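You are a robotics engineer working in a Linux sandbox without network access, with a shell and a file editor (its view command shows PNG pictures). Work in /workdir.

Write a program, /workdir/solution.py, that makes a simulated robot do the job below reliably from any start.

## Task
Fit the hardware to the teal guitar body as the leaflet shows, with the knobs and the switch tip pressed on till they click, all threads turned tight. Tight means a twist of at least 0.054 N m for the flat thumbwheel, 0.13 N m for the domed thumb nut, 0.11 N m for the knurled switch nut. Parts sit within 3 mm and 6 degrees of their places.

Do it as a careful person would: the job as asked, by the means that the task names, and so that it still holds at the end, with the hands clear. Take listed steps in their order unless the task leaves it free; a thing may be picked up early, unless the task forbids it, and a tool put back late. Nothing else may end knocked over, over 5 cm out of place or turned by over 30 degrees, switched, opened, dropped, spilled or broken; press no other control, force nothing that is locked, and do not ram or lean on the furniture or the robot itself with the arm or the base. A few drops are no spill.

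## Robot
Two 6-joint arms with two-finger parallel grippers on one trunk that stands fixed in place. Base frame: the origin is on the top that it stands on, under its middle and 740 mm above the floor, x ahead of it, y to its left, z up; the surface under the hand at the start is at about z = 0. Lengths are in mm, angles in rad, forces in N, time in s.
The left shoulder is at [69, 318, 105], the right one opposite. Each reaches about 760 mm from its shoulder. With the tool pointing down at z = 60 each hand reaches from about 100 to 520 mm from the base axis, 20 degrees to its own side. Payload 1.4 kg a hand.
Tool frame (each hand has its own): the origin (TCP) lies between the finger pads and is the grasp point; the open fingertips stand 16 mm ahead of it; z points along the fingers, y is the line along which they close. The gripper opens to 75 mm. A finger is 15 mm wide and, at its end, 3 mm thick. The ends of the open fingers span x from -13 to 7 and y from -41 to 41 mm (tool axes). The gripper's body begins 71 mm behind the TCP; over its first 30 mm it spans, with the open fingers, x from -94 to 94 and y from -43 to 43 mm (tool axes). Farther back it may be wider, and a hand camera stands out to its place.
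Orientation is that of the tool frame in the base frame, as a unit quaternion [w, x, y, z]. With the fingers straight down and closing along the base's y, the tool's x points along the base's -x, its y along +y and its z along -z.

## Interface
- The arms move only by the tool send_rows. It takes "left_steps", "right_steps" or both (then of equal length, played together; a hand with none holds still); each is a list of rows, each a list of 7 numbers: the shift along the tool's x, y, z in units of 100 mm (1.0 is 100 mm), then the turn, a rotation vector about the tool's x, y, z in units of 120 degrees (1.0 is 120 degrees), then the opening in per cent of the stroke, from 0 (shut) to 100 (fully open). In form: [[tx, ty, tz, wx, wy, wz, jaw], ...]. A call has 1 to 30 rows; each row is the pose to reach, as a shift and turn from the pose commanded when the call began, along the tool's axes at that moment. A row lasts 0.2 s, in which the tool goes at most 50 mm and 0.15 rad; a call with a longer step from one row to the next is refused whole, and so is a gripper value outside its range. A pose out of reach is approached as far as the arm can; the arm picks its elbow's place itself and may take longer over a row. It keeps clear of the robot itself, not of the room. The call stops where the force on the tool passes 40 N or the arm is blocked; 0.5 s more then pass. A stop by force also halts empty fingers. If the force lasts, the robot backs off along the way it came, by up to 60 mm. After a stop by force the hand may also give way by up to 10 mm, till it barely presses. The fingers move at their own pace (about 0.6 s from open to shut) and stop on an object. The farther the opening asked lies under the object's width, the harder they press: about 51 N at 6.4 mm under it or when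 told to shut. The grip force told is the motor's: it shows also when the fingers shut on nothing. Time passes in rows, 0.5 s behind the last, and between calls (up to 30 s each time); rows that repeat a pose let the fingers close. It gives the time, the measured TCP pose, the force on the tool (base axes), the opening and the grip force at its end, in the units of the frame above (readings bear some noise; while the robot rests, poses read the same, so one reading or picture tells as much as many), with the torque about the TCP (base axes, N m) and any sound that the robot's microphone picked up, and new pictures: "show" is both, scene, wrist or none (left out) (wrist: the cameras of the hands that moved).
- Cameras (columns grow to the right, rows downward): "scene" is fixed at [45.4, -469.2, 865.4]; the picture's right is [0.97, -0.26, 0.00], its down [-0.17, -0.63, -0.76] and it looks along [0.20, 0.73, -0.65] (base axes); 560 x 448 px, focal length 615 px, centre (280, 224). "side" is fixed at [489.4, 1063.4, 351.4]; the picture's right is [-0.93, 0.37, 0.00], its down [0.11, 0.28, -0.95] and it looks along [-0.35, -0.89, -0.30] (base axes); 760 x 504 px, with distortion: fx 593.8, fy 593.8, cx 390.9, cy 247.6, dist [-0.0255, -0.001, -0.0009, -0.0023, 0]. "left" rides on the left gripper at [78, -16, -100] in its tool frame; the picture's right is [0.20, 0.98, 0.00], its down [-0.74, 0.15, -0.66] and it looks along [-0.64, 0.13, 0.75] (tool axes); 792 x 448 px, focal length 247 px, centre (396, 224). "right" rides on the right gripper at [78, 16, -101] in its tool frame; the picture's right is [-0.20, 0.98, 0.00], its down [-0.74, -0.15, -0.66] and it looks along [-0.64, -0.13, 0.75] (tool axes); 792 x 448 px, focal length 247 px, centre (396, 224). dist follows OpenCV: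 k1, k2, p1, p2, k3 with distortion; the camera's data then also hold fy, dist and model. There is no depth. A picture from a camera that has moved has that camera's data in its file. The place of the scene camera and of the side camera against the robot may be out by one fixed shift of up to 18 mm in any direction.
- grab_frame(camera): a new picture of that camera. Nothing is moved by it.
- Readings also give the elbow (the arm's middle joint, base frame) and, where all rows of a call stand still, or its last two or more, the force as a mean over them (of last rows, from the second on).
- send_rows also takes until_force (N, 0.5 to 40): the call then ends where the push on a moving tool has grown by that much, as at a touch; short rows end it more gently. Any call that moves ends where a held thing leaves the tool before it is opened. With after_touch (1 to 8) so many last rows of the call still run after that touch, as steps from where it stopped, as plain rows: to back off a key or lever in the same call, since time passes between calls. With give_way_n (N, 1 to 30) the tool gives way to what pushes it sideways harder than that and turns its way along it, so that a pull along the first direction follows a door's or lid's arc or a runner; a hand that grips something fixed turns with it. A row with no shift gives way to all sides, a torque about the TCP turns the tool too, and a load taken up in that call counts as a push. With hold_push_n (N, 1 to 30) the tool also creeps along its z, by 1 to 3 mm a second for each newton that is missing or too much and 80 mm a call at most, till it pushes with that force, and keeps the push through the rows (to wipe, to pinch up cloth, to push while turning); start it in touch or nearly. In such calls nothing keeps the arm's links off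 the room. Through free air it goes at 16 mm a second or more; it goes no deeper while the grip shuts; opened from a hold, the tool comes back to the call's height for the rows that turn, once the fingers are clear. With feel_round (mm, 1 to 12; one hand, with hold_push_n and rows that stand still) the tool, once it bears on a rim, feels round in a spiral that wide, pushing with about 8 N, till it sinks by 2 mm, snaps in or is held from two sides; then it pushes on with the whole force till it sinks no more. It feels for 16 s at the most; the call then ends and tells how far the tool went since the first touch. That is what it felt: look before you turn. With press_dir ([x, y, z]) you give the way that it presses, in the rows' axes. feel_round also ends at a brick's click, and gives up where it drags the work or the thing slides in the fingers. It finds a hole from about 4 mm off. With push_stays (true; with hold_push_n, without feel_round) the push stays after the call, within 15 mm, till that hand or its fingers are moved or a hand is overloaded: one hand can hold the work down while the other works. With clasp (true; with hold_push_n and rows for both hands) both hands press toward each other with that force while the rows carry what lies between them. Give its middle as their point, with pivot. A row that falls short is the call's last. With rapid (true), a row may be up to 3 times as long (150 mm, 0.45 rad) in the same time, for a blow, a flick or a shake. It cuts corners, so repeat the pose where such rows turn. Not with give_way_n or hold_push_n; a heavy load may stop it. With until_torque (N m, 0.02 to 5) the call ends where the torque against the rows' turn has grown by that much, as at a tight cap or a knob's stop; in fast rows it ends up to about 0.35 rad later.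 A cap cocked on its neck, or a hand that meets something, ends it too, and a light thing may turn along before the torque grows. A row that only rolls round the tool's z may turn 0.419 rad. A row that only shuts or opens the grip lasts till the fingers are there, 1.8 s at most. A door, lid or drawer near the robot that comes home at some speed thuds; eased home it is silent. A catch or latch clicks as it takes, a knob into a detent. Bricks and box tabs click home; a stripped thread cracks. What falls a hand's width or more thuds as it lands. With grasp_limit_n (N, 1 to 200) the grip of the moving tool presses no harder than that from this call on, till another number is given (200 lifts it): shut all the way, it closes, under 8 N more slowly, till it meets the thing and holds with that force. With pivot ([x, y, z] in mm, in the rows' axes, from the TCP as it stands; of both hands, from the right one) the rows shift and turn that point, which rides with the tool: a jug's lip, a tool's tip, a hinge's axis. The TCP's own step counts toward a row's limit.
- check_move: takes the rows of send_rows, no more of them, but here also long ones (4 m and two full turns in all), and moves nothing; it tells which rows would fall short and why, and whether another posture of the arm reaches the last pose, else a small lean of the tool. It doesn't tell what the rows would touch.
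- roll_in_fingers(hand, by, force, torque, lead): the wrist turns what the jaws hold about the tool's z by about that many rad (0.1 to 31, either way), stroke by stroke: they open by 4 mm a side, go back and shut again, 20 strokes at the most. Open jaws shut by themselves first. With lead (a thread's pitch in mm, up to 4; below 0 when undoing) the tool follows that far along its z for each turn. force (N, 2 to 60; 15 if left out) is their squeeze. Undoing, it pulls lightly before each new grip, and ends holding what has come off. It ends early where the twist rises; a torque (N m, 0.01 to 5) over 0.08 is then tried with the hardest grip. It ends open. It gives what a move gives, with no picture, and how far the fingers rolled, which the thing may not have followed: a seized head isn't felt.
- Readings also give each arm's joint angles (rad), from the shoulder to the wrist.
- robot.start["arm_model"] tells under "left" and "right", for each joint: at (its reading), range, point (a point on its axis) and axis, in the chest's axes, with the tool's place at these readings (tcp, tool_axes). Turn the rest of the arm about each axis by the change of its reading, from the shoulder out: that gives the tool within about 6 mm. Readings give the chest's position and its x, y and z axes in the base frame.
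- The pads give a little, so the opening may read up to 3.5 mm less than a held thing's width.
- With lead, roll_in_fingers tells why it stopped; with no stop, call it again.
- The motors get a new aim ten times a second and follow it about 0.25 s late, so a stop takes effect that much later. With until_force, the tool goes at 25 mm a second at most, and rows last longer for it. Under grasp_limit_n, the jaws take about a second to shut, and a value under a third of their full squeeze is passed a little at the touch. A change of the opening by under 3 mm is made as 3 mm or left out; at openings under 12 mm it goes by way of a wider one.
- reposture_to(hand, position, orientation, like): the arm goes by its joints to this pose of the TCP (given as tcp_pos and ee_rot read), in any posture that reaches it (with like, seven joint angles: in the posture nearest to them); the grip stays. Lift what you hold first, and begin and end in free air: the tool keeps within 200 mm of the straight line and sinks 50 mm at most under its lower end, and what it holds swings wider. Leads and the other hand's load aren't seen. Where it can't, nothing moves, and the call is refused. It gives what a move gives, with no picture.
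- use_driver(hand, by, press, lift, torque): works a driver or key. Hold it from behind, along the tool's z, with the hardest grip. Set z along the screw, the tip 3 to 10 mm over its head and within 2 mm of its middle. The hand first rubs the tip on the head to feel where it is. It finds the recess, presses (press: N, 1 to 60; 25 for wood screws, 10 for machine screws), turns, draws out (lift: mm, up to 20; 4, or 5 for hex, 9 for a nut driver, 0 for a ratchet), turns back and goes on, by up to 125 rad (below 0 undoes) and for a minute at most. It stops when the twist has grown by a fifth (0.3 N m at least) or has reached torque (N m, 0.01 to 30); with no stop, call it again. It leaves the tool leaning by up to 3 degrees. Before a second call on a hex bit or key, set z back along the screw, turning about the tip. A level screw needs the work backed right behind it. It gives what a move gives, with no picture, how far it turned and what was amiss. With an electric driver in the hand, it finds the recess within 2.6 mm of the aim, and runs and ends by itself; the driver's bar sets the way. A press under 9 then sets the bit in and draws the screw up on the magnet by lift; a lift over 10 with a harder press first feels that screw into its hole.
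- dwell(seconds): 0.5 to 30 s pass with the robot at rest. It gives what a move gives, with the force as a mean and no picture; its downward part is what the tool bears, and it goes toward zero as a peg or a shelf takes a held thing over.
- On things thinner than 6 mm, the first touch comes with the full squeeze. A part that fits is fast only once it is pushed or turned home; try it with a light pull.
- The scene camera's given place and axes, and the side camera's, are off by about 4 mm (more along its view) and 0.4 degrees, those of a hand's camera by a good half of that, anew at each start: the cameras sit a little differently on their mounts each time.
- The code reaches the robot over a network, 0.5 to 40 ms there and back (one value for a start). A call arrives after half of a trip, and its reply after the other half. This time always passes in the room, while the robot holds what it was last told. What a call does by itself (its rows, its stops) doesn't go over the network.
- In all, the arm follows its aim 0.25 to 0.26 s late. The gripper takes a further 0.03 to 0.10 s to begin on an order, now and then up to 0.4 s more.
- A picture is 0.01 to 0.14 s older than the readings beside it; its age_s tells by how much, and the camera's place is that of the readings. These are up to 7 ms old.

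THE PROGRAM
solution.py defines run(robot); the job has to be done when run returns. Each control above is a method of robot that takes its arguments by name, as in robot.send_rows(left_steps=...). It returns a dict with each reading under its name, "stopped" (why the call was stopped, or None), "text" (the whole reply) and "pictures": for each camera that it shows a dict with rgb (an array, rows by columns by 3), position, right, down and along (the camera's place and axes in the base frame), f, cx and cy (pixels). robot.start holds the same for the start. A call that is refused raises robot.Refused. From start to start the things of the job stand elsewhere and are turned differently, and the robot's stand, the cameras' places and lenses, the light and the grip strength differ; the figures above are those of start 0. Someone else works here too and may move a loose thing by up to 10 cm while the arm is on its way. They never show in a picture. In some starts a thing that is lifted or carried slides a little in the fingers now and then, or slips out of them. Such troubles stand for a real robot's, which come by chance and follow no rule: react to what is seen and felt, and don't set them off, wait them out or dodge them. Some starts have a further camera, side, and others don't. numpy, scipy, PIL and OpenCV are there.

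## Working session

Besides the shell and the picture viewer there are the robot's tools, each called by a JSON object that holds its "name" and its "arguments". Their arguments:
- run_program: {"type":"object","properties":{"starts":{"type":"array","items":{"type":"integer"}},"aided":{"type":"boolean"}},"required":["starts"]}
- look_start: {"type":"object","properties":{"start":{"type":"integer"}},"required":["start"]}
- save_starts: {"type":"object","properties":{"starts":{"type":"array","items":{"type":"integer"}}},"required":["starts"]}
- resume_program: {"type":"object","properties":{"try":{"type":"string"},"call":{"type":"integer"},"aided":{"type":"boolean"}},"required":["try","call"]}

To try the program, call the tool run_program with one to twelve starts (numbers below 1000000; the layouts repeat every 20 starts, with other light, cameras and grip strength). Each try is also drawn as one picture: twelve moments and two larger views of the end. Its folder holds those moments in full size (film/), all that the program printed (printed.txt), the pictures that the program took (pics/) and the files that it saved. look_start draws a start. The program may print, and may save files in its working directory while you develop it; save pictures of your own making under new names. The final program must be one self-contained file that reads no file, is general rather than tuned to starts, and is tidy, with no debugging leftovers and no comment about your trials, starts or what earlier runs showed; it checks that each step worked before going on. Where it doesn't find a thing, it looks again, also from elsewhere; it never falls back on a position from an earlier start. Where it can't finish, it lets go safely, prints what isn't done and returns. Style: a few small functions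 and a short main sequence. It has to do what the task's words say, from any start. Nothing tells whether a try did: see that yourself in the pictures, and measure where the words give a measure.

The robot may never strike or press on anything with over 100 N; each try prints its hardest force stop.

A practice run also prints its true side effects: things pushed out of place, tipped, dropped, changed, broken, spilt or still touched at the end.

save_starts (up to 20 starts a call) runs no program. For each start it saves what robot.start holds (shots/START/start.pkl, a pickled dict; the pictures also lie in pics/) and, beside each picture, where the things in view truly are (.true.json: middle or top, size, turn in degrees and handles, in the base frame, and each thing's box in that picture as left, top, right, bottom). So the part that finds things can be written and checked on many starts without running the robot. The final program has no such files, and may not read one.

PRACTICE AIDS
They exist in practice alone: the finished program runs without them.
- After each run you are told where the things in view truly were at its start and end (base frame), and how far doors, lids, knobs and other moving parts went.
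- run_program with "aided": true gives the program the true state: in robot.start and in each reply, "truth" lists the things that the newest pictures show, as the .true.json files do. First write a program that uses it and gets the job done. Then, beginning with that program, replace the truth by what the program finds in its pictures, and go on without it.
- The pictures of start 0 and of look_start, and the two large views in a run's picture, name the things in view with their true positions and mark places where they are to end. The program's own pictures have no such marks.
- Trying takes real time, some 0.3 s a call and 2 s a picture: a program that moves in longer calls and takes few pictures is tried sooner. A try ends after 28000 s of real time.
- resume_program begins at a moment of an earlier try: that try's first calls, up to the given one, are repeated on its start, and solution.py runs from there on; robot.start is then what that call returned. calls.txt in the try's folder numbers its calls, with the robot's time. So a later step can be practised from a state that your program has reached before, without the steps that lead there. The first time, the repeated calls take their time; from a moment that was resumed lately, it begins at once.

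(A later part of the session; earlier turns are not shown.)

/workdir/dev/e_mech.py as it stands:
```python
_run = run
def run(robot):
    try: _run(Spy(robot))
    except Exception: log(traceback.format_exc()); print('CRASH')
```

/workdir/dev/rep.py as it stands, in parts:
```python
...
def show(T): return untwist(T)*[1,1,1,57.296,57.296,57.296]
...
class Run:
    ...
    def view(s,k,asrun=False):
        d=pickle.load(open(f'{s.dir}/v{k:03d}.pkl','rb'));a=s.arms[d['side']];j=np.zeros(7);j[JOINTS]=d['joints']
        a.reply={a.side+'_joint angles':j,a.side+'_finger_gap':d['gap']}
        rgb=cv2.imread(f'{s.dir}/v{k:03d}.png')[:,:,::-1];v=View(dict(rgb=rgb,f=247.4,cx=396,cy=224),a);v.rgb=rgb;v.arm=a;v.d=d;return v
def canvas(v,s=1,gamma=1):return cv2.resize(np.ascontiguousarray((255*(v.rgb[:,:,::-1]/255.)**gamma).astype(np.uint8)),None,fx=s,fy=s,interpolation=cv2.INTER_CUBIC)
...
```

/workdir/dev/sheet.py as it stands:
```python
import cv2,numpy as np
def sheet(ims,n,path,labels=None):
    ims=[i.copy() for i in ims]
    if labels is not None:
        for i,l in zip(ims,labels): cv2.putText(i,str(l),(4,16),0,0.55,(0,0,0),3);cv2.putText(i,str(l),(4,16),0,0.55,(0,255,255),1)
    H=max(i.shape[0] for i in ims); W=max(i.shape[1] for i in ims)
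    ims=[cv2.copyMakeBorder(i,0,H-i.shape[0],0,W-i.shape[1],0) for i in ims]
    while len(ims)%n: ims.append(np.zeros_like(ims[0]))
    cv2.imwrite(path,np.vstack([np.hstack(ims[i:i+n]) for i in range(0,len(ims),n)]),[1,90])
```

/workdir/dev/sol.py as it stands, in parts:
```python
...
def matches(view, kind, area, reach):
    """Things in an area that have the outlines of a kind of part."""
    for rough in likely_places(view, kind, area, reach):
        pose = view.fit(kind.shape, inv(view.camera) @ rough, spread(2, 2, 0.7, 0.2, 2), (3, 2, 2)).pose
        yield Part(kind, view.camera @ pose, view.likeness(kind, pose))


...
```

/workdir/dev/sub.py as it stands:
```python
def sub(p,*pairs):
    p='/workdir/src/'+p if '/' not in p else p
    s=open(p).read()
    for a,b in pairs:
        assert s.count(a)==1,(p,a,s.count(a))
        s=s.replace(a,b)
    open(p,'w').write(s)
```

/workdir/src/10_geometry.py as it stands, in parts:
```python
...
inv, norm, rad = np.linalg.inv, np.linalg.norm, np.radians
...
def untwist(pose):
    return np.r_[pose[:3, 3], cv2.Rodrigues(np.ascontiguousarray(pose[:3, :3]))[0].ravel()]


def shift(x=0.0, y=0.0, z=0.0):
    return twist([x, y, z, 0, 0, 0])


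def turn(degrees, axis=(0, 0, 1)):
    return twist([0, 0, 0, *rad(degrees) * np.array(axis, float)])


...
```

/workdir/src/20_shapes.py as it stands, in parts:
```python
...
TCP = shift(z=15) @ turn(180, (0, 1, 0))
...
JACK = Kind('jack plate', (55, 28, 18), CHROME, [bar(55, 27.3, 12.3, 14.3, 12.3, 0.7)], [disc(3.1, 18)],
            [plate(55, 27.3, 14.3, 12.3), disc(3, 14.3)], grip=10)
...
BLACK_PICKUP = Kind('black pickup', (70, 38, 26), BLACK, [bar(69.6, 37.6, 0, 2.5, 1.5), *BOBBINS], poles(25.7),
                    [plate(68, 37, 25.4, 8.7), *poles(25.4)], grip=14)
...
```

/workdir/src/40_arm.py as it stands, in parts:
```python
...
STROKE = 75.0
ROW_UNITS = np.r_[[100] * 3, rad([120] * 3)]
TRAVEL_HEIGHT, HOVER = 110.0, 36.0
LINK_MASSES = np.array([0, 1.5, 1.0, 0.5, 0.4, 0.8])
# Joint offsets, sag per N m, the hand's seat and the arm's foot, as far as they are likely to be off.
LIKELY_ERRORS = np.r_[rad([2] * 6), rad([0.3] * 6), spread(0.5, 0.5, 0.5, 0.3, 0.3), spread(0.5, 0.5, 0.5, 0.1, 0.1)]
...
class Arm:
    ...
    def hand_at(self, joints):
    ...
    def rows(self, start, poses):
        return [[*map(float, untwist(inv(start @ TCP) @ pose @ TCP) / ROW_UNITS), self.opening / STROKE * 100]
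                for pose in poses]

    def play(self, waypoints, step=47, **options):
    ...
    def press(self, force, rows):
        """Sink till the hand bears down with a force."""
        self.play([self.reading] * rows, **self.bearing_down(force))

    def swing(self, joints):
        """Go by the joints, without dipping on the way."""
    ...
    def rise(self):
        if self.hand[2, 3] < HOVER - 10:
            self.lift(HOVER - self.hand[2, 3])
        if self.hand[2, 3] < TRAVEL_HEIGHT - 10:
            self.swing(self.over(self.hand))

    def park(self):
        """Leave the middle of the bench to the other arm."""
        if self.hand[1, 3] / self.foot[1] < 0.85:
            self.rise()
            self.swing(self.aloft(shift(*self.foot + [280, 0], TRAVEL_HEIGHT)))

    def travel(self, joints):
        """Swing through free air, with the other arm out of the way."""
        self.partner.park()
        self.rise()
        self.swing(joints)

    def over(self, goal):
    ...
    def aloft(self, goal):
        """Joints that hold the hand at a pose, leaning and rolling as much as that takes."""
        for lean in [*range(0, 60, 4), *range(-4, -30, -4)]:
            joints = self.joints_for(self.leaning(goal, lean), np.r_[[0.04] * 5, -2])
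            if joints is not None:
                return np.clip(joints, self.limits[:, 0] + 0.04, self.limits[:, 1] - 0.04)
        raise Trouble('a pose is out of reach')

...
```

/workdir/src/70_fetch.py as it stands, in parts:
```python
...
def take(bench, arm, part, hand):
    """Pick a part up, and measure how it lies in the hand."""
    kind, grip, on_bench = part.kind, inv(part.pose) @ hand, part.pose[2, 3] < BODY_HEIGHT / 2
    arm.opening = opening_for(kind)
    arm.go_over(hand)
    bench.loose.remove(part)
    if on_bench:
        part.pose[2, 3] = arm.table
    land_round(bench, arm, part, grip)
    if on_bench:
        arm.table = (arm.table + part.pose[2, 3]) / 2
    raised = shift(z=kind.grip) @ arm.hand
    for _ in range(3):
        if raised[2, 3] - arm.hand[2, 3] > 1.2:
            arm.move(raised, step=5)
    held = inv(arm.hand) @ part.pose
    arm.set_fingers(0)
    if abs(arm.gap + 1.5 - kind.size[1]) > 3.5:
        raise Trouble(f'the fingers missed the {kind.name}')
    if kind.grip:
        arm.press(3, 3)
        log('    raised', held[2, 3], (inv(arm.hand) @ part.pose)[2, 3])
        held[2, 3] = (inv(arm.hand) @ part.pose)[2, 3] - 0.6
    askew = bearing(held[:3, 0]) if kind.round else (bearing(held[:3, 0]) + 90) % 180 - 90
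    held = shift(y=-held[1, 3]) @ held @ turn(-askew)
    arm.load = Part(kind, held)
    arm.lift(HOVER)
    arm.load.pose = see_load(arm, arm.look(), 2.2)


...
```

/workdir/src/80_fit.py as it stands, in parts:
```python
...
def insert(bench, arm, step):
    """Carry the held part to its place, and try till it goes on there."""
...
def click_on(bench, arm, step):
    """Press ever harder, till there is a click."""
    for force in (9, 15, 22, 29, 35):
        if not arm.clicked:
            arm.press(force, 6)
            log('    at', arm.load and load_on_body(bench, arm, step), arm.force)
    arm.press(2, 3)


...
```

View /workdir/runs/027_start66/film.png

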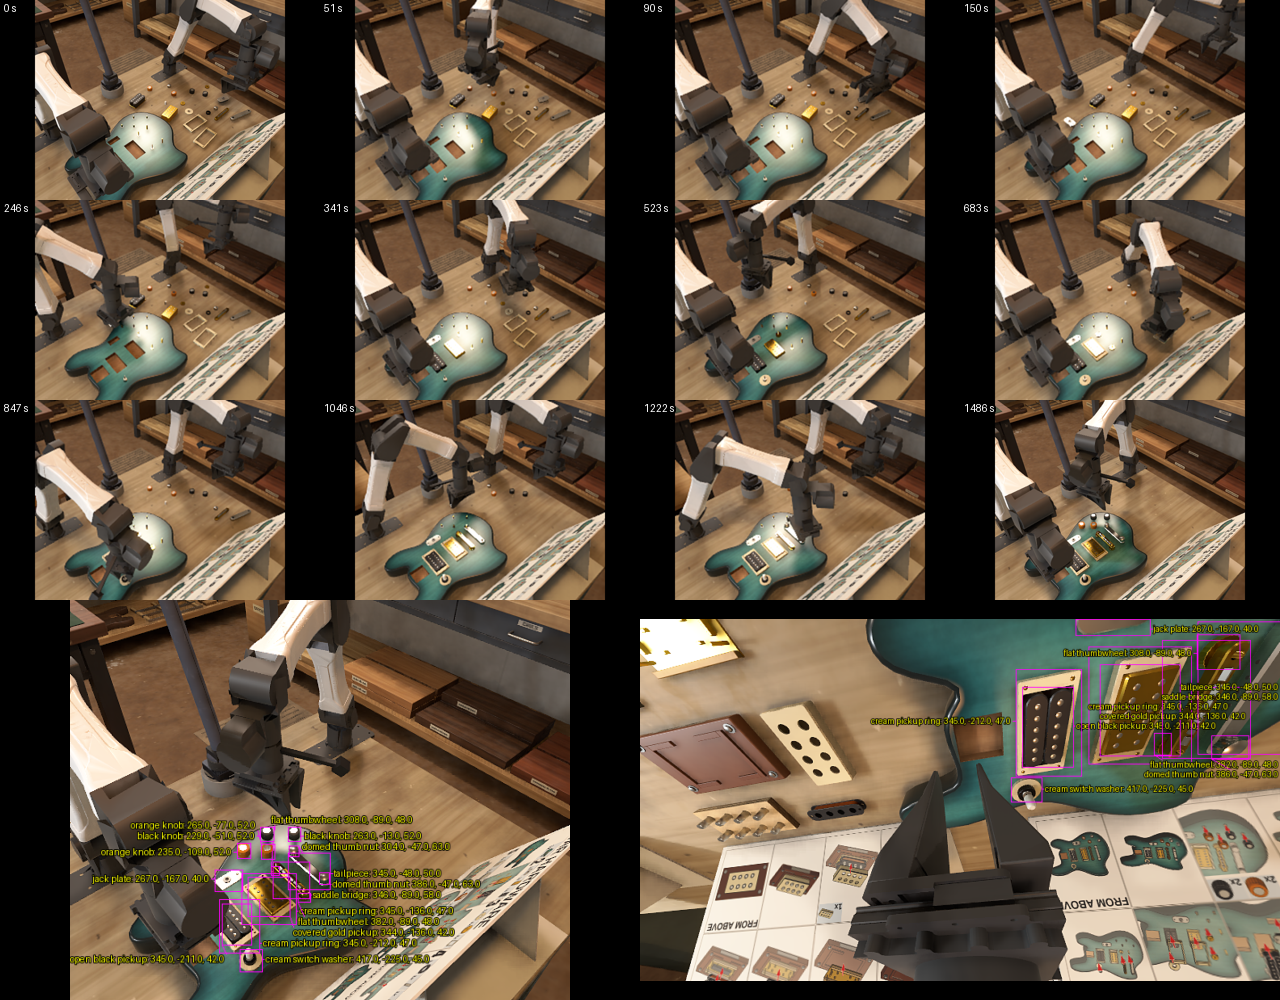

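View /workdir/runs/027_start73/film.png

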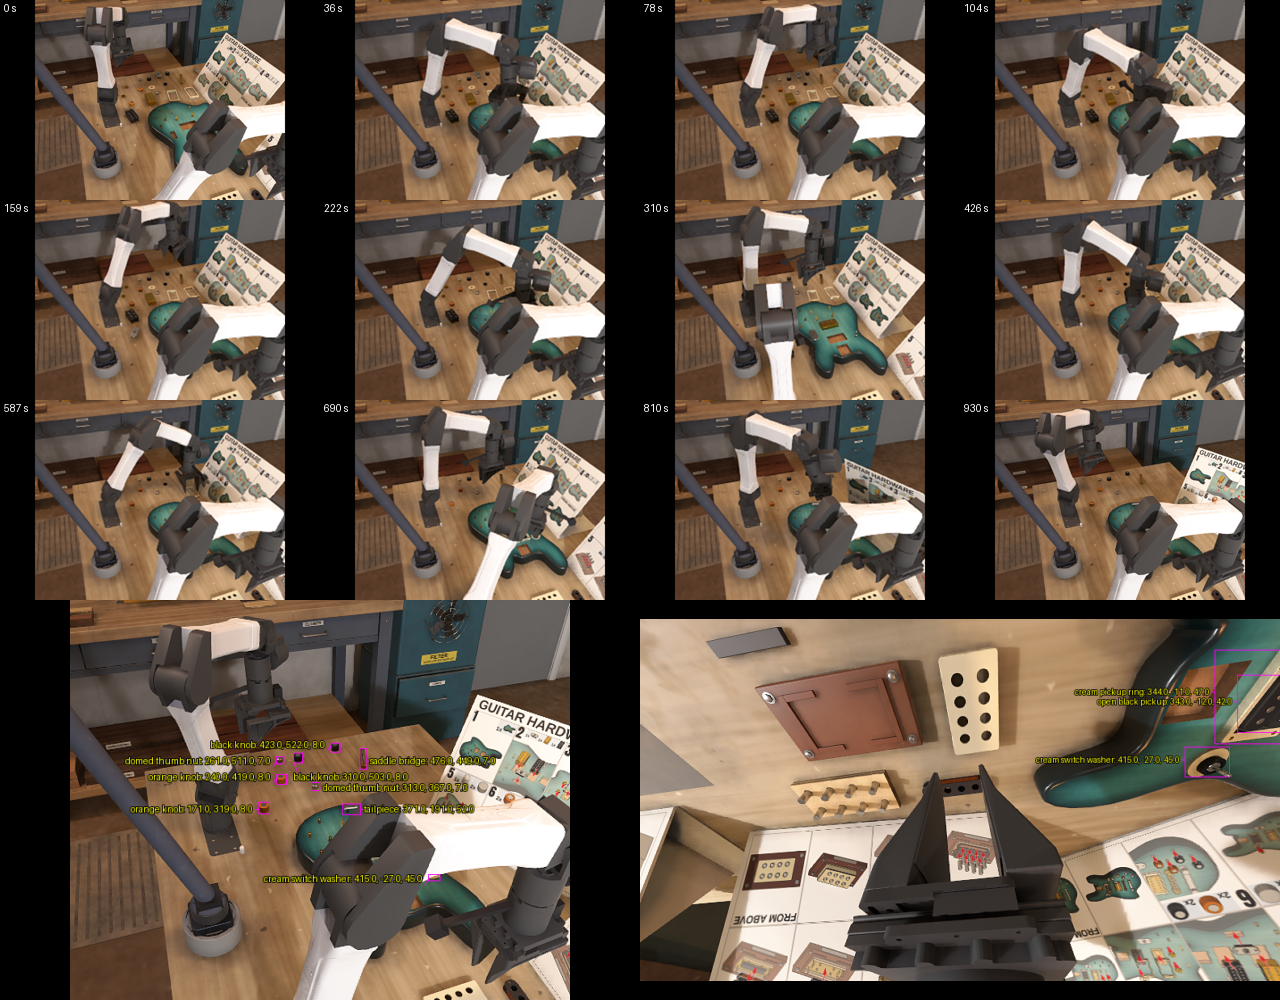

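```bash
cd /workdir; sed -n '34,66p;130,142p;460,482p' /tmp/027_start73.txt; sed -n 33,50p /tmp/027_start66.txt; sed -n 738,752p /tmp/027_start66.txt
```

```text
CHECKPOINT 52 0 jack plate 
 arm left 0
 cpu 2.2
v26 spot [401.78 509.47 -0.14 0.06 -0.05 92.34] score 0.84 moved [2.42 3.54] 0.6959867375873756
 #59 t=91.9 rows l n=5 push3 z=18.4 Fz=3.7 gap=42.1 
v27 part [402.72 507.41 2.38 0. -0. 91.35] like 0.88
 landed True [0.58 1.38]
 #65 t=96.6 rows l n=3 push3 z=29.6 Fz=2.3 gap=25.9 
 raised -11.360174329470773 -12.119192459081006
v28 held [ -1.29 0. -12.72] [ -0.57 0.04 -12.72 0.49 0.42 0.03] like 0.91 sup 0.73
CHECKPOINT 67 0 jack plate held
 ease 0.23215799035649187 180
v29 body [356.01 50.29 44.27 -0.36 0.23 -3.19] edges 503 sup 0.77
 held [ -0.57 0.04 -12.72] [ 0.57 0.02 -12.73 0.49 0.42 0.08] like 0.91 sup 0.65
v30 body [354.79 48.29 44.81 -0.32 0.17 -3.42] edges 484 sup 0.75
 held [ -0.57 0.04 -12.72] [ 0.76 0.1 -12.73 0.49 0.42 -0.03] like 0.91 sup 0.59
TROUBLE the jack plate slid in the fingers
 #81 t=116.5 rows l n=6 push3 z=25.7 Fz=3.7 gap=25.9 
 arm left 0
 check left hand would fall short: row 6, 7, 8, 9, 10 (row 6: joint 4, 6 at its end (1 is at the shoulder); short by 
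 check left hand would fall short: row 6, 7, 8, 9, 10 (row 6: joint 4, 6 at its end (1 is at the shoulder); short by 
 check left hand would fall short: row 6, 7, 8, 9, 10 (row 6: joint 4, 6 at its end (1 is at the shoulder); short by 
 check left hand would fall short: row 6, 7, 8, 9, 10 (row 6: joint 4, 6 at its end (1 is at the shoulder); short by 
 check left hand would fall short: row 6, 7, 8, 9, 10 (row 6: joint 4, 6 at its end (1 is at the shoulder); short by 
 check left hand would fall short: row 6, 7, 8, 9, 10 (row 6: joint 4, 6 at its end (1 is at the shoulder); short by 
 check left hand would fall short: row 6, 7 (row 6: joint 4, 6 at its end (1 is at the shoulder); short by 14.0 mm an
TROUBLE the jack plate is out of reach
 arm left 0
v31 cpu 2.4
v32 cpu 2.0
v33 cpu 1.6
v34 cpu 1.9
v35 cpu 2.4
CHECKPOINT 184 2 black pickup 
 arm right 0
 check left hand would fall short: row 7, 8, 9, 10 (row 7: the arm would meet the robot's body; short by 7.0 mm and 0
 check left hand would fall short: row 8, 9, 10 (row 8: the arm would meet the robot's body; short by 26.0 mm and 0.0
 check left hand would fall short: row 9 (row 9: the arm would meet the robot's body; short by 6.0 mm and 0.0 rad; an
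v62TROUBLE the black pickup is no longer where it was
 arm right 0
v63 cpu 1.6
v64 cpu 1.4
v65 cpu 1.3
v66 cpu 1.3
v67 cpu 1.6
v68 cpu 2.0
CHECKPOINT 649 9 tailpiece 
 arm left 0
 cpu 1.1
v168 spot [627.26 450.15 0.73 0.06 -0.02 96.5 ] score 0.94 moved [3.45 3.12] 0.7718705992981256
 #658 t=798.5 rows l n=5 push3 z=14.3 Fz=2.7 gap=32.4 
v169 part [623.11 448.91 3.86 0. 0. 96.43] like 0.85
 landed True [-0.37 5.35]
 #662 t=801.9 rows l n=5 push3 z=14.3 Fz=4.7 gap=32.4 
v170 part [622.94 448.86 3.92 0. 0. 96.22] like 0.87
 landed True [0.21 1.1 ]
v171 held [24.73 0. -4.18] [ 21.95 -0.11 -4.33 -6.16 30.83 176.78] like 0.21 sup 0.14
TROUBLE the tailpiece slid in the fingers
 check left hand would fall short: row 8, 9, 10 (row 8: the arm would meet the robot's body; short by 37.0 mm and 0.0
 #673 t=810.0 rows l n=18 z=170.5 Fz=-0.2 gap=0.0 stopped in row 12 (left hand): the held thing left the tool
TROUBLE the left hand stopped in row 12 (left hand): the held thing left the tool; 
v172 dropped []
v173 dropped []
v174 dropped []
 arm left 0
v175 cpu 1.7
v176 cpu 1.8
v177 cpu 1.9
v178 cpu 2.0
CHECKPOINT 54 0 jack plate 
 arm right 0
 cpu 1.9
v27 spot [391.59 316.99 -0.46 0. -0. 72.45] score 0.87 moved [2.79 1.02] -0.7345755063256973
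 #61 t=91.1 rows l n=5 push3 z=15.4 Fz=5.3 gap=42.1 
v28 part [391.71 315.34 2.63 0. -0. 73.38] like 0.80
 landed True [ 2.52 -0.5 ]
 #66 t=95.7 rows l n=3 push3 z=24.6 Fz=4.1 gap=26.0 
 raised -9.480212909161652 -9.23550349275173
v29 held [-2.62 0. -9.84] [-3.09 0.28 -9.83 0.27 0.11 -0.23] like 0.91 sup 0.86
 #74 t=103.5 rows l n=6 push3 z=23.4 Fz=3.0 gap=26.0 
v30TROUBLE the jack plate is no longer where it was
 arm right 0
v31 cpu 1.4
v32 cpu 2.1
v33 cpu 1.7
v34 cpu 2.4
v35 cpu 2.4
 AT [0. 0.] [0.14 0.29 4.19] in hand [-0.31 -0.1 0. ]
 #1093 t=1357.5 rows l n=3 push5 z=56.6 Fz=0.7 gap=22.3 
 at [-0.75 -0.35 2.56]
 #1094 t=1359.2 rows l n=6 push9 z=56.0 Fz=8.2 gap=22.3 
 at [-1.23 -1.02 2.29] [ 1. -1.1 8.2]
 #1095 t=1361.0 rows l n=6 push15 z=54.8 Fz=11.2 gap=22.3 
 at [-1.65 -1.08 1.47] [ 0.6 0.4 11.2]
 #1096 t=1362.7 rows l n=6 push22 z=53.7 Fz=18.6 gap=22.3 
 at [-1.72 -1.23 0.66] [ 0.7 2.3 18.6]
 #1097 t=1364.4 rows l n=6 push29 z=52.1 Fz=24.0 gap=22.3 
 at [-1.44 -1.58 -0.25] [-0.3 4.9 24. ]
TROUBLE a move was refused: 35 is not a number from 1 to 30
 arm left 0
v270 body [ 352.69 -143.95 43.82 0.18 0.15 -1.54] edges 363 sup 0.94
 sits [[ 0.95 0.95 0.76 0.59 0.27 0.19]
```

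```bash
cd /workdir/dev; ls ../runs/027_start73/film; grep -n "" ../runs/027_start73/log.txt | sed -n '/CHECKPOINT 649/,/view 175/p' | cut -c1-150; cat > t1.py <<'E'
from rep import *
R=Run('027_start73');ims=[];ks=(168,169,171,172)
for k in ks:
    v=R.view(k);im=canvas(v,1,.8);ims.append(im);print(k,show(v.d['hand']),v.d['joints'])
sheet(ims,2,'../view/a.jpg',ks)
E
python3 t1.py
```

```text
00_0s.png
01_36s.png
02_78s.png
03_104s.png
04_159s.png
05_222s.png
06_310s.png
07_426s.png
08_587s.png
09_690s.png
10_810s.png
11_930s.png
1006:CHECKPOINT 649 9 tailpiece 
1007:    arm left 0
1008:  cpu 1.1
1009:  #650 t=785.7 rows r n=1  z=129.3 Fz=-1.4 gap=28.4 
1010:  #651 t=790.3 rows r n=20  z=125.2 Fz=0.4 gap=28.4 
1011:  #653 t=793.4 rows l n=12  z=102.2 Fz=0.8 gap=32.4 
1012:  #654 t=794.6 rows l n=3  z=51.5 Fz=-2.8 gap=32.4 
1013:  [view 168]
1014:    spot [627.26 450.15   0.73   0.06  -0.02  96.5 ] score 0.94 moved [3.45 3.12] 0.7718705992981256
1015:  #656 t=796.0 rows l n=4  z=23.5 Fz=1.2 gap=32.4 
1016:  #657 t=797.0 rows l n=2  z=15.9 Fz=1.6 gap=32.4 
1017:  #658 t=798.5 rows l n=5 {'hold_push_n': 3} z=14.3 Fz=2.7 gap=32.4 
1018:  [view 169]
1019:    part [623.11 448.91   3.86   0.     0.    96.43] like 0.85
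1020:    landed True [-0.37  5.35]
1021:  #660 t=799.7 rows l n=2  z=15.1 Fz=-1.1 gap=32.4 
1022:  #661 t=800.4 rows l n=1  z=15.2 Fz=1.6 gap=32.4 
1023:  #662 t=801.9 rows l n=5 {'hold_push_n': 3} z=14.3 Fz=4.7 gap=32.4 
1024:  [view 170]
1025:    part [622.94 448.86   3.92   0.     0.    96.22] like 0.87
1026:    landed True [0.21 1.1 ]
1027:  #664 t=802.9 rows l n=1  z=18.5 Fz=2.2 gap=17.3 
1028:  #665 t=803.7 rows l n=1  z=30.9 Fz=-0.4 gap=17.3 
1029:  [view 171]
1030:    held [24.73  0.   -4.18] [ 21.95  -0.11  -4.33  -6.16  30.83 176.78] like 0.21 sup 0.14
1031:TROUBLE the tailpiece slid in the fingers
1032:  #667 t=804.5 rows l n=1  z=30.4 Fz=0.2 gap=17.3 
1033:    check left hand would fall short: row 8, 9, 10 (row 8: the arm would meet the robot's body; short by 37.0 mm and 0.0
1034:  #671 t=805.7 rows l n=1  z=36.4 Fz=-0.7 gap=17.3 
1035:  #672 t=806.6 rows l n=2  z=120.5 Fz=-2.8 gap=17.3 
1036:  #673 t=810.0 rows l n=18  z=170.5 Fz=-0.2 gap=0.0 stopped in row 12 (left hand): the held thing left the tool
1037:TROUBLE the left hand stopped in row 12 (left hand): the held thing left the tool; the commanded pose is now the measured one
1038:  #674 t=810.7 rows l n=1  z=170.5 Fz=-0.7 gap=0.0 
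1039:  #675 t=813.8 rows l n=12  z=128.3 Fz=-2.0 gap=74.9 
1040:  [view 172]
1041:    dropped []
1042:  #677 t=815.9 rows l n=6  z=122.8 Fz=1.2 gap=74.9 
1043:  [view 173]
1044:    dropped []
1045:  #679 t=818.9 rows l n=11  z=123.3 Fz=2.1 gap=74.9 
1046:  [view 174]
1047:    dropped []
1048:    arm left 0
1049:  #681 t=821.4 rows l n=8  z=130.8 Fz=1.1 gap=74.9 
1050:  [view 175]
168 [627.4  473.56  48.3   20.32 -12.44 -83.35] [-0.26  1.    0.69  1.16  1.59 -1.66]
169 [623.83 474.17   9.85  19.34 -11.48 -82.33] [-0.26  1.    0.83  1.04  1.6  -1.64]
171 [617.07 473.04  25.28  17.42  -9.87 -82.84] [-0.26  1.02  0.71  1.18  1.6  -1.65]
172 [369.31  85.02 112.73  -1.16  -4.11 -35.15] [0.56 0.52 1.15 1.48 1.57 0.03]
```

View /workdir/view/a.jpg

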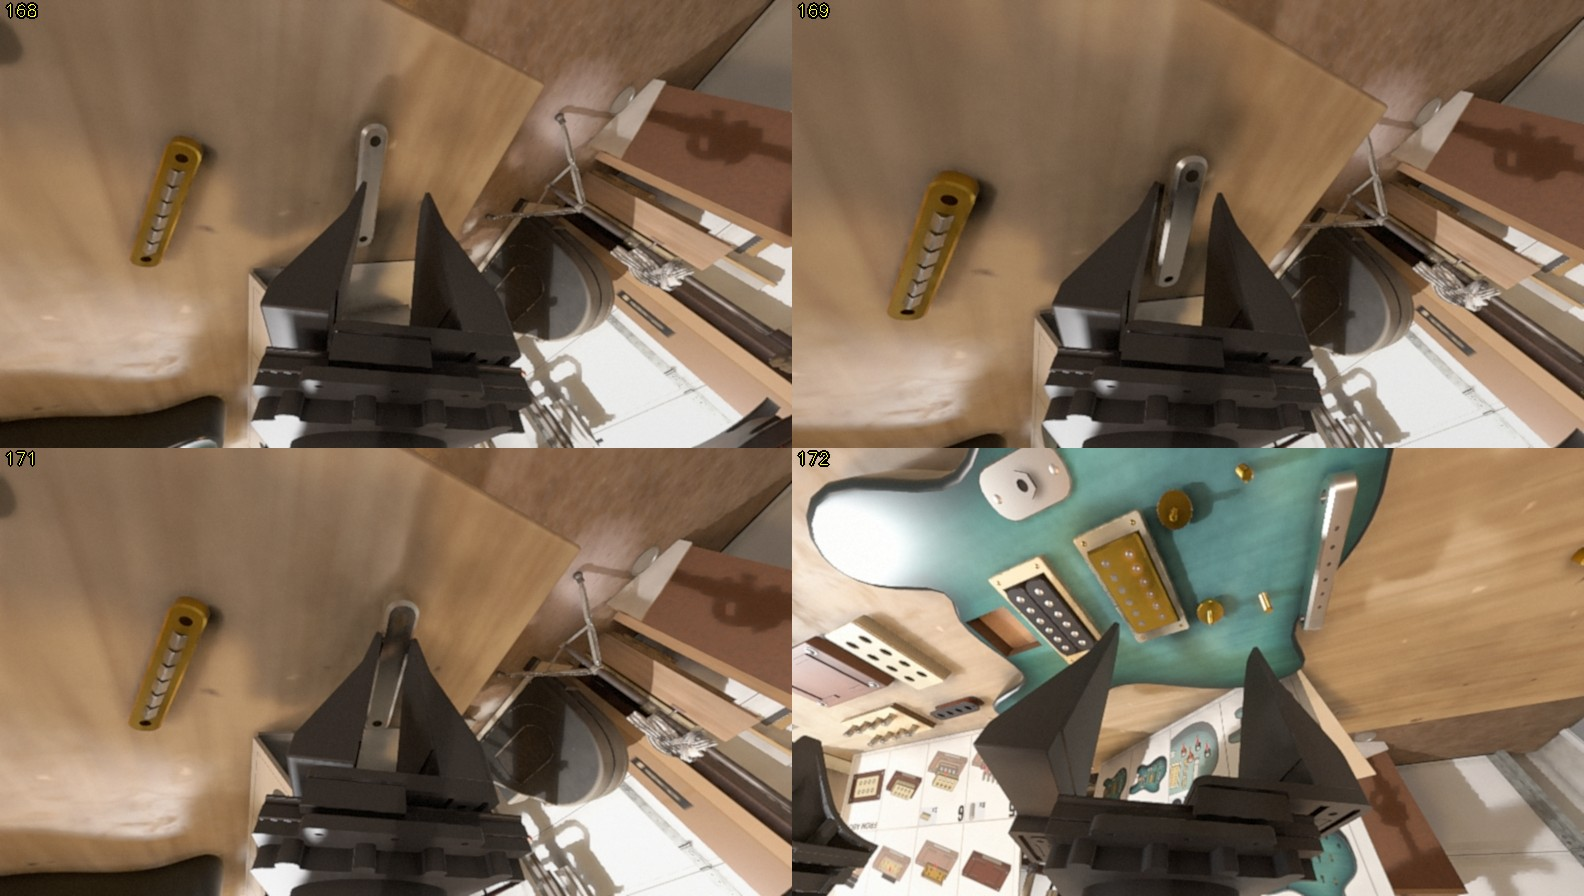

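```bash
cd /workdir/dev; sed -n 752,770p /tmp/027_start66.txt; grep -n "" ../runs/027_start66/log.txt | sed -n '/view 29\]/,/view 31\]/p' | cut -c1-150;  grep -n "" ../runs/027_start73/log.txt | sed -n '/CHECKPOINT 184/,/view 63\]/p' | cut -c1-150; grep "^black pickup" ../runs/027_start73/log.txt; cat > t1.py <<'E'
from rep import *
ims=[]
for r,k in (('027_start66',30),('027_start73',62)):
    R=Run(r);v=R.view(k);im=canvas(v,1,.8);ims.append(im);print(k,show(v.d['hand']),v.d['joints'])
    kind=JACK if k==30 else BLACK_PICKUP
    for p in matches(v,kind,shift(*v.d['hand'][:2,3]),(75,75)): print(show(p.pose),p.score)
sheet(ims,2,'../view/a.jpg')
E
python3 t1.py
```

```text
 sits [[ 0.95 0.95 0.76 0.59 0.27 0.19]
 [ 0.41 0.71 5.37 6.57 10.48 15.12]]
v271 body [ 351.75 -145.05 44.7 -0.1 0.26 -1.73] edges 224 sup 0.74
v272 body [ 352.22 -145.09 45.02 -0.07 0.1 -1.56] edges 250 sup 0.73
v273 body [ 352.96 -145.33 45.14 -0.12 -0.02 -1.53] edges 229 sup 0.71
 off [-0.48 0.96 -0.72 -0.21 0.22 -0.02]
 #1112 t=1380.3 rows l n=9 push8 z=71.6 Fz=5.9 gap=0.0 
 #1113 t=1382.0 rows l n=6 push9 z=71.1 Fz=8.0 gap=0.0 
 at None [ 0.7 -0.7 8. ]
 #1114 t=1383.8 rows l n=6 push15 z=70.3 Fz=12.6 gap=0.0 
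 at None [ 1.1 -2.7 12.6]
 #1115 t=1385.5 rows l n=6 push22 z=68.8 Fz=19.9 gap=0.0 
 at None [-1.5 1.2 19.9]
 #1116 t=1387.2 rows l n=6 push29 z=68.1 Fz=23.7 gap=0.0 heard: snap
 at None [-2.4 5.4 23.7]
 #1117 t=1388.3 rows l n=3 push2 z=69.0 Fz=15.2 gap=0.0 
v274 body [ 354.05 -144.62 44.18 0.05 0.04 -1.38] edges 267 sup 0.73
 sits [[ 0.97 0.97 0.52 0.3 0.35 0.42]
 [ 1.05 1.21 5.4 7.83 11.73 13.73]]
106:  [view 29]
107:    held [-2.62  0.   -9.84] [-3.09  0.28 -9.83  0.27  0.11 -0.23] like 0.91 sup 0.86
108:  #71 t=97.7 rows l n=2  z=121.7 Fz=-3.3 gap=26.0 
109:  #72 t=100.5 rows l n=11  z=125.2 Fz=-2.2 gap=26.0 
110:  #73 t=101.8 rows l n=4  z=31.3 Fz=1.4 gap=26.0 
111:  #74 t=103.5 rows l n=6 {'hold_push_n': 3} z=23.4 Fz=3.0 gap=26.0 
112:  #75 t=104.5 rows l n=1  z=21.6 Fz=0.4 gap=37.0 
113:  #76 t=105.2 rows l n=1  z=45.7 Fz=-1.6 gap=37.0 
114:  #77 t=106.3 rows l n=2  z=122.3 Fz=-2.7 gap=37.0 
115:  #78 t=108.8 rows l n=10  z=123.2 Fz=1.3 gap=37.0 
116:  #80 t=111.1 rows r n=8  z=123.4 Fz=0.7 gap=42.1 
117:  #81 t=112.2 rows r n=3  z=52.9 Fz=1.2 gap=42.1 
118:  [view 30]
119:TROUBLE the jack plate is no longer where it was
120:    arm right 0
121:  #83 t=113.6 rows r n=2  z=119.7 Fz=-3.1 gap=42.1 
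122:  #84 t=115.8 rows r n=8  z=127.8 Fz=-2.0 gap=42.1 
123:  #85 t=118.6 rows l n=11  z=131.0 Fz=0.6 gap=75.0 
124:  [view 31]
291:CHECKPOINT 184 2 black pickup 
292:    arm right 0
293:    check left hand would fall short: row 7, 8, 9, 10 (row 7: the arm would meet the robot's body; short by 7.0 mm and 0
294:    check left hand would fall short: row 8, 9, 10 (row 8: the arm would meet the robot's body; short by 26.0 mm and 0.0
295:    check left hand would fall short: row 9 (row 9: the arm would meet the robot's body; short by 6.0 mm and 0.0 rad; an
296:  #189 t=231.3 rows l n=1  z=124.5 Fz=-0.6 gap=52.6 
297:  #190 t=233.9 rows l n=10  z=130.9 Fz=-0.4 gap=52.6 
298:  #191 t=235.2 rows l n=4  z=61.6 Fz=1.0 gap=52.6 
299:  [view 62]
300:TROUBLE the black pickup is no longer where it was
301:    arm right 0
302:  #193 t=236.8 rows l n=3  z=123.2 Fz=-1.5 gap=74.9 
303:  #194 t=238.4 rows l n=5  z=132.0 Fz=0.1 gap=74.9 
304:  [view 63]
black pickup [168.83 223.91   1.67   0.     0.    99.52] 0.850128737492699
30 [131.39 -57.58  38.79   0.18   0.11  -0.33] [1.15 0.04 2.08 1.06 1.57 1.14]
[155.97  17.58   0.01   0.     0.01  19.18] 0.3273344994255859
62 [162.15 223.68  40.21  -1.36  19.36 -79.43] [ 0.73 -0.06  2.27  1.33  1.52 -0.59]
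[205.72 237.83  -0.2   -0.01   0.03  99.61] 0.7462290044032587
[202.74 247.18   0.82   0.     0.01 100.64] 0.5660249302619744
```

View /workdir/view/a.jpg

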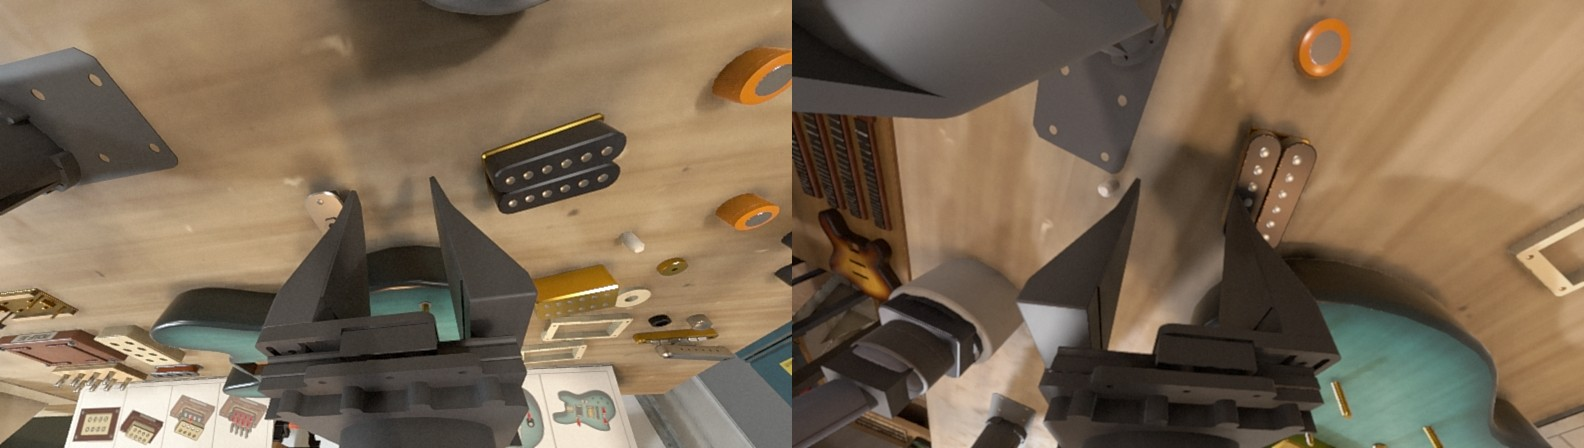

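```bash
cd /workdir/dev; cat > /tmp/p1.py <<'E'
import sys; sys.path.insert(0,'/workdir/dev')
from sub import sub
sub('40_arm.py',
("TRAVEL_HEIGHT, HOVER = 110.0, 36.0\n","TRAVEL_HEIGHT, HOVER = 110.0, 36.0\nSWING_RADIUS = 430.0    # within which a hand and its load pass clear of the leaflet\n"),
("""        return [[*map(float, untwist(inv(start @ TCP) @ pose @ TCP) / ROW_UNITS), self.opening / STROKE * 100]
                for pose in poses]
""","""        moves = [np.zeros(6)]
        for pose in poses:
            move = untwist(inv(start @ TCP) @ pose @ TCP)
            if norm(move[3:] - moves[-1][3:]) > np.pi:
                move[3:] *= 1 - 2 * np.pi / norm(move[3:])
            moves.append(move)
        return [[*map(float, move / ROW_UNITS), self.opening / STROKE * 100] for move in moves[1:]]
"""),
("""        self.rise()
        self.swing(joints)

    def over""","""        self.rise()
        if abs(joints[0] - self.joints[0]) > 0.15:
            for pose in (self.hand, self.hand_at(joints)):
                out = pose[:2, 3] - self.foot
                if norm(out) > SWING_RADIUS + 35:
                    self.swing(self.aloft(shift(*out * (SWING_RADIUS / norm(out) - 1)) @ pose))
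        self.swing(joints)

    def over"""),
("""            self.rise()
            self.swing(self.aloft(shift(*self.foot + [280, 0], TRAVEL_HEIGHT)))

    def travel(self, joints):
        \"\"\"Swing through free air, with the other arm out of the way.\"\"\"
        self.partner.park()
""","""            self.cross(self.aloft(shift(*self.foot + [280, 0], TRAVEL_HEIGHT)))

    def travel(self, joints):
        \"\"\"Go through free air, with the other arm out of the way.\"\"\"
        self.partner.park()
        self.cross(joints)

    def cross(self, joints):
        \"\"\"Rise and swing across the bench, drawn in if it is a long way round.\"\"\"
"""))
sub('70_fetch.py',
("""    askew = bearing""","""    held = turn(np.degrees(np.arcsin(held[1, 2])), (1, 0, 0)) @ held
    askew = bearing"""))
sub('80_fit.py',
("(9, 15, 22, 29, 35)","(9, 15, 22, 30, 30)"),
("""    arm.press(2, 3)
""","""    if not arm.clicked:
        with contextlib.suppress(Trouble):
            arm.move(shift(z=-8) @ arm.hand, step=2)
    arm.press(2, 3)
"""))
E
python3 /tmp/p1.py; sed -n '/def park/,/def over/p' ../src/40_arm.py; grep -n -B6 -A3 "left the tool" ../runs/015*/log.txt | cut -c1-170 | head -40; python3 build.py dbg.py e_mech.py
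```

```text
    def park(self):
        """Leave the middle of the bench to the other arm."""
        if self.hand[1, 3] / self.foot[1] < 0.85:
            self.cross(self.aloft(shift(*self.foot + [280, 0], TRAVEL_HEIGHT)))

    def travel(self, joints):
        """Go through free air, with the other arm out of the way."""
        self.partner.park()
        self.cross(joints)

    def cross(self, joints):
        """Rise and swing across the bench, drawn in if it is a long way round."""
        self.rise()
        if abs(joints[0] - self.joints[0]) > 0.15:
            for pose in (self.hand, self.hand_at(joints)):
                out = pose[:2, 3] - self.foot
                if norm(out) > SWING_RADIUS + 35:
                    self.swing(self.aloft(shift(*out * (SWING_RADIUS / norm(out) - 1)) @ pose))
        self.swing(joints)

    def over(self, goal):
205-  #159 t=210.7 rows l n=2  tcp=[269.7, 416.5, 49.1] F=[-0.7, -0.5, -1.3] M=[0.03, 0.02, -0.03] gap=32.4 g=50.9 
206-  [view 38]
207-    held [ -1.04  -0.08   0.06  -0.18   0.86 -30.04] like 0.82 sup 0.92
208-    check every row is in reach
209-    check every row is in reach
210-  #163 t=212.6 rows l n=2  tcp=[268.5, 416.1, 126.1] F=[-0.3, -1.1, -1.6] M=[0.0, 0.02, 0.06] gap=32.4 g=51.2 
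211:  #164 t=214.8 rows l n=12  tcp=[246.8, 77.8, 128.2] F=[0.5, 0.5, 0.8] M=[0.04, -0.02, -0.05] gap=0.0 g=36.2 stopped in row 9 (left hand): the held thing left the too
212-  #165 t=216.5 rows l n=6  tcp=[153.7, -2.7, 31.2] F=[0.7, 1.0, 1.1] M=[-0.01, 0.02, -0.01] gap=0.0 g=35.5 
213-  #166 t=218.7 rows l n=8 {'hold_push_n': 3} tcp=[153.6, -3.3, 21.3] F=[0.8, -1.0, 3.5] M=[0.05, 0.04, 0.02] gap=0.0 g=35.7 
214-  #167 t=219.6 rows l n=1  tcp=[159.7, -12.3, 22.5] F=[1.0, -1.5, 3.0] M=[0.12, -0.03, 0.03] gap=43.2 g=0.0 
```

{"name": "run_program", "arguments": {"starts": [74,75,63,67]}}

```text
start 74: the program ran to its end; ended at 1299 s after 1060 calls; force stops 0; side effects: none; picture: runs/028_start74/film.png
truly, at the start (base frame, mm): open black pickup middle [125.0, 68.0, 13.0], turned -8.0 degrees; cream pickup ring middle [377.0, 118.0, 4.0], turned 5.0 degrees; covered gold pickup middle [230.0, 135.0, 13.0], turned -18.0 degrees; cream pickup ring middle [451.0, 132.0, 4.0], turned 2.0 degrees; saddle bridge middle [499.0, 271.0, 7.0], turned 5.0 degrees; tailpiece middle [598.0, 269.0, 7.0], turned -5.0 degrees; jack plate middle [431.0, 321.0, 9.0], turned -65.0 degrees; cream switch washer middle [293.0, 205.0, 2.0], turned -87.0 degrees; flat thumbwheel middle [262.0, 267.0, 3.0], turned -88.0 degrees; domed thumb nut middle [358.0, 323.0, 7.0], turned -91.0 degrees; flat thumbwheel middle [214.0, 316.0, 3.0], turned -59.0 degrees; domed thumb nut middle [311.0, 143.0, 7.0], turned -121.0 degrees; black knob middle [264.0, 312.0, 8.0], turned -80.0 degrees; black knob middle [339.0, 270.0, 8.0], turned -53.0 degrees; orange knob middle [115.0, 153.0, 8.0], turned -57.0 degrees; orange knob middle [169.0, 227.0, 8.0], turned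 -77.0 degrees
truly, at the end (base frame, mm): open black pickup middle [345.0, -211.0, 42.0], turned -90.0 degrees; cream pickup ring middle [346.0, -135.0, 47.0], turned 90.0 degrees; covered gold pickup middle [345.0, -135.0, 42.0], turned -90.0 degrees; cream pickup ring middle [346.0, -211.0, 47.0], turned -90.0 degrees; saddle bridge middle [345.0, -88.0, 58.0], turned -90.0 degrees; tailpiece middle [344.0, -46.0, 50.0], turned 90.0 degrees; jack plate middle [267.0, -167.0, 40.0], turned 89.0 degrees; cream switch washer middle [417.0, -224.0, 45.0], turned 101.0 degrees; flat thumbwheel middle [308.0, -89.0, 48.0], turned -18.0 degrees; domed thumb nut middle [358.0, 323.0, 7.0], turned -91.0 degrees; flat thumbwheel middle [382.0, -89.0, 48.0], turned 8.0 degrees; domed thumb nut middle [311.0, 143.0, 7.0], turned -121.0 degrees; black knob middle [264.0, 312.0, 8.0], turned -80.0 degrees; black knob middle [339.0, 270.0, 8.0], turned -53.0 degrees; orange knob middle [115.0, 153.0, 8.0], turned -57.0 degrees; orange knob middle [169.0, 227.0, 8.0], turned -77.0 degrees
Stopped because the robot is in the way of its right hand. Not fitted: switch tip, domed nut, domed nut, orange knob, orange knob, black knob, black knob

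start 75: the program ran to its end; ended at 859 s after 679 calls; force stops 0; side effects: none; picture: runs/028_start75/film.png
truly, at the start (base frame, mm): open black pickup middle [216.0, 445.0, 13.0], turned -5.0 degrees; cream pickup ring middle [380.0, 416.0, 4.0], turned -1.0 degrees; covered gold pickup middle [311.0, 434.0, 13.0], turned 8.0 degrees; cream pickup ring middle [459.0, 418.0, 4.0], turned -17.0 degrees; saddle bridge middle [422.0, 577.0, 7.0], turned 8.0 degrees; tailpiece middle [483.0, 598.0, 7.0], turned 28.0 degrees; jack plate middle [377.0, 621.0, 9.0], turned -90.0 degrees; cream switch washer middle [290.0, 536.0, 2.0], turned -86.0 degrees; flat thumbwheel middle [150.0, 646.0, 3.0], turned -87.0 degrees; domed thumb nut middle [274.0, 629.0, 7.0], turned -90.0 degrees; flat thumbwheel middle [272.0, 586.0, 3.0], turned -79.0 degrees; domed thumb nut middle [160.0, 566.0, 7.0], turned -104.0 degrees; black knob middle [376.0, 558.0, 8.0], turned -112.0 degrees; black knob middle [321.0, 591.0, 8.0], turned -115.0 degrees; orange knob middle [114.0, 424.0, 8.0], turned -118.0 degrees; orange knob middle [242.0, 527.0, 8.0], turned -108.0 degrees
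truly, at the end (base frame, mm): open black pickup middle [346.0, 88.0, 42.0], turned -90.0 degrees; cream pickup ring middle [345.0, 88.0, 47.0], turned -90.0 degrees; covered gold pickup middle [346.0, 165.0, 42.0], turned -90.0 degrees; cream pickup ring middle [346.0, 165.0, 47.0], turned -90.0 degrees; saddle bridge middle [346.0, 211.0, 58.0], turned -90.0 degrees; tailpiece middle [346.0, 253.0, 50.0], turned 90.0 degrees; jack plate middle [268.0, 132.0, 40.0], turned 89.0 degrees; cream switch washer middle [417.0, 75.0, 45.0], turned 23.0 degrees; flat thumbwheel middle [382.0, 211.0, 48.0], turned -73.0 degrees; domed thumb nut middle [274.0, 629.0, 7.0], turned -90.0 degrees; flat thumbwheel middle [308.0, 211.0, 48.0], turned -75.0 degrees; domed thumb nut middle [160.0, 566.0, 7.0], turned -104.0 degrees; black knob middle [376.0, 558.0, 8.0], turned -112.0 degrees; black knob middle [321.0, 591.0, 8.0], turned -115.0 degrees; orange knob middle [114.0, 424.0, 8.0], turned -118.0 degrees; orange knob middle [242.0, 527.0, 8.0], turned -108.0 degrees
Stopped because the switch tip was not found. Not fitted: switch tip, domed nut, domed nut, orange knob, orange knob, black knob, black knob

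start 63: the program ran to its end; ended at 598 s after 542 calls; force stops 0; side effects: none; picture: runs/028_start63/film.png
truly, at the start (base frame, mm): open black pickup middle [142.0, 220.0, 13.0], turned -34.0 degrees; cream pickup ring middle [322.0, 298.0, 4.0], turned -11.0 degrees; covered gold pickup middle [234.0, 330.0, 13.0], turned 13.0 degrees; cream pickup ring middle [439.0, 328.0, 4.0], turned 15.0 degrees; saddle bridge middle [433.0, 458.0, 7.0], turned -9.0 degrees; tailpiece middle [511.0, 465.0, 7.0], turned -11.0 degrees; jack plate middle [367.0, 492.0, 9.0], turned -95.0 degrees; cream switch washer middle [322.0, 395.0, 2.0], turned -92.0 degrees; flat thumbwheel middle [266.0, 466.0, 3.0], turned -73.0 degrees; domed thumb nut middle [160.0, 531.0, 7.0], turned -57.0 degrees; flat thumbwheel middle [122.0, 448.0, 3.0], turned -66.0 degrees; domed thumb nut middle [141.0, 359.0, 7.0], turned -73.0 degrees; black knob middle [386.0, 549.0, 8.0], turned -85.0 degrees; black knob middle [322.0, 507.0, 8.0], turned -89.0 degrees; orange knob middle [153.0, 307.0, 8.0], turned -80.0 degrees; orange knob middle [167.0, 416.0, 8.0], turned -72.0 degrees
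truly, at the end (base frame, mm): open black pickup middle [130.0, 228.0, 13.0], turned -33.0 degrees; cream pickup ring middle [322.0, 298.0, 4.0], turned -11.0 degrees; covered gold pickup middle [344.0, 65.0, 42.0], turned 90.0 degrees; cream pickup ring middle [439.0, 328.0, 4.0], turned 15.0 degrees; saddle bridge middle [433.0, 458.0, 7.0], turned -9.0 degrees; tailpiece middle [511.0, 465.0, 7.0], turned -11.0 degrees; jack plate middle [267.0, 33.0, 40.0], turned -91.0 degrees; cream switch washer middle [322.0, 395.0, 2.0], turned -92.0 degrees; flat thumbwheel middle [266.0, 466.0, 3.0], turned -73.0 degrees; domed thumb nut middle [160.0, 531.0, 7.0], turned -57.0 degrees; flat thumbwheel middle [122.0, 448.0, 3.0], turned -66.0 degrees; domed thumb nut middle [141.0, 359.0, 7.0], turned -73.0 degrees; black knob middle [386.0, 549.0, 8.0], turned -85.0 degrees; black knob middle [322.0, 507.0, 8.0], turned -89.0 degrees; orange knob middle [153.0, 307.0, 8.0], turned -80.0 degrees; orange knob middle [167.0, 416.0, 8.0], turned -72.0 degrees
Stopped because the black pickup is out of reach. Not fitted: black pickup, washer, thumbwheel, thumbwheel, ring, ring, switch nut, tailpiece, bridge, switch tip, domed nut, domed nut, orange knob, orange knob, black knob, black knob

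start 67: the program ran to its end; ended at 1434 s after 1216 calls; force stops 0; side effects: none; picture: runs/028_start67/film.png
truly, at the start (base frame, mm): open black pickup middle [119.0, 60.0, 13.0], turned -32.0 degrees; cream pickup ring middle [383.0, 137.0, 4.0], turned 7.0 degrees; covered gold pickup middle [255.0, 149.0, 13.0], turned -24.0 degrees; cream pickup ring middle [462.0, 114.0, 4.0], turned 2.0 degrees; saddle bridge middle [482.0, 302.0, 7.0], turned -30.0 degrees; tailpiece middle [569.0, 272.0, 7.0], turned 11.0 degrees; jack plate middle [390.0, 272.0, 9.0], turned -87.0 degrees; cream switch washer middle [328.0, 217.0, 2.0], turned -90.0 degrees; flat thumbwheel middle [253.0, 331.0, 3.0], turned -107.0 degrees; domed thumb nut middle [168.0, 255.0, 7.0], turned -61.0 degrees; flat thumbwheel middle [202.0, 299.0, 3.0], turned -114.0 degrees; domed thumb nut middle [325.0, 159.0, 7.0], turned -80.0 degrees; black knob middle [248.0, 282.0, 8.0], turned -88.0 degrees; black knob middle [313.0, 270.0, 8.0], turned -74.0 degrees; orange knob middle [84.0, 152.0, 8.0], turned -88.0 degrees; orange knob middle [218.0, 227.0, 8.0], turned -96.0 degrees
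truly, at the end (base frame, mm): open black pickup middle [345.0, -211.0, 42.0], turned -90.0 degrees; cream pickup ring middle [345.0, -136.0, 47.0], turned -90.0 degrees; covered gold pickup middle [344.0, -136.0, 42.0], turned 90.0 degrees; cream pickup ring middle [345.0, -211.0, 47.0], turned -90.0 degrees; saddle bridge middle [344.0, -89.0, 58.0], turned 89.0 degrees; tailpiece middle [345.0, -48.0, 50.0], turned -90.0 degrees; jack plate middle [267.0, -167.0, 40.0], turned -91.0 degrees; cream switch washer middle [417.0, -225.0, 45.0], turned -14.0 degrees; flat thumbwheel middle [382.0, -89.0, 48.0], turned 78.0 degrees; domed thumb nut middle [386.0, -47.0, 63.0], turned -98.0 degrees; flat thumbwheel middle [308.0, -89.0, 48.0], turned -69.0 degrees; domed thumb nut middle [304.0, -47.0, 63.0], turned 163.0 degrees; black knob middle [263.0, -13.0, 52.0], turned -34.0 degrees; black knob middle [229.0, -51.0, 52.0], turned 117.0 degrees; orange knob middle [265.0, -77.0, 52.0], turned 35.0 degrees; orange knob middle [235.0, -109.0, 52.0], turned -28.0 degrees
```

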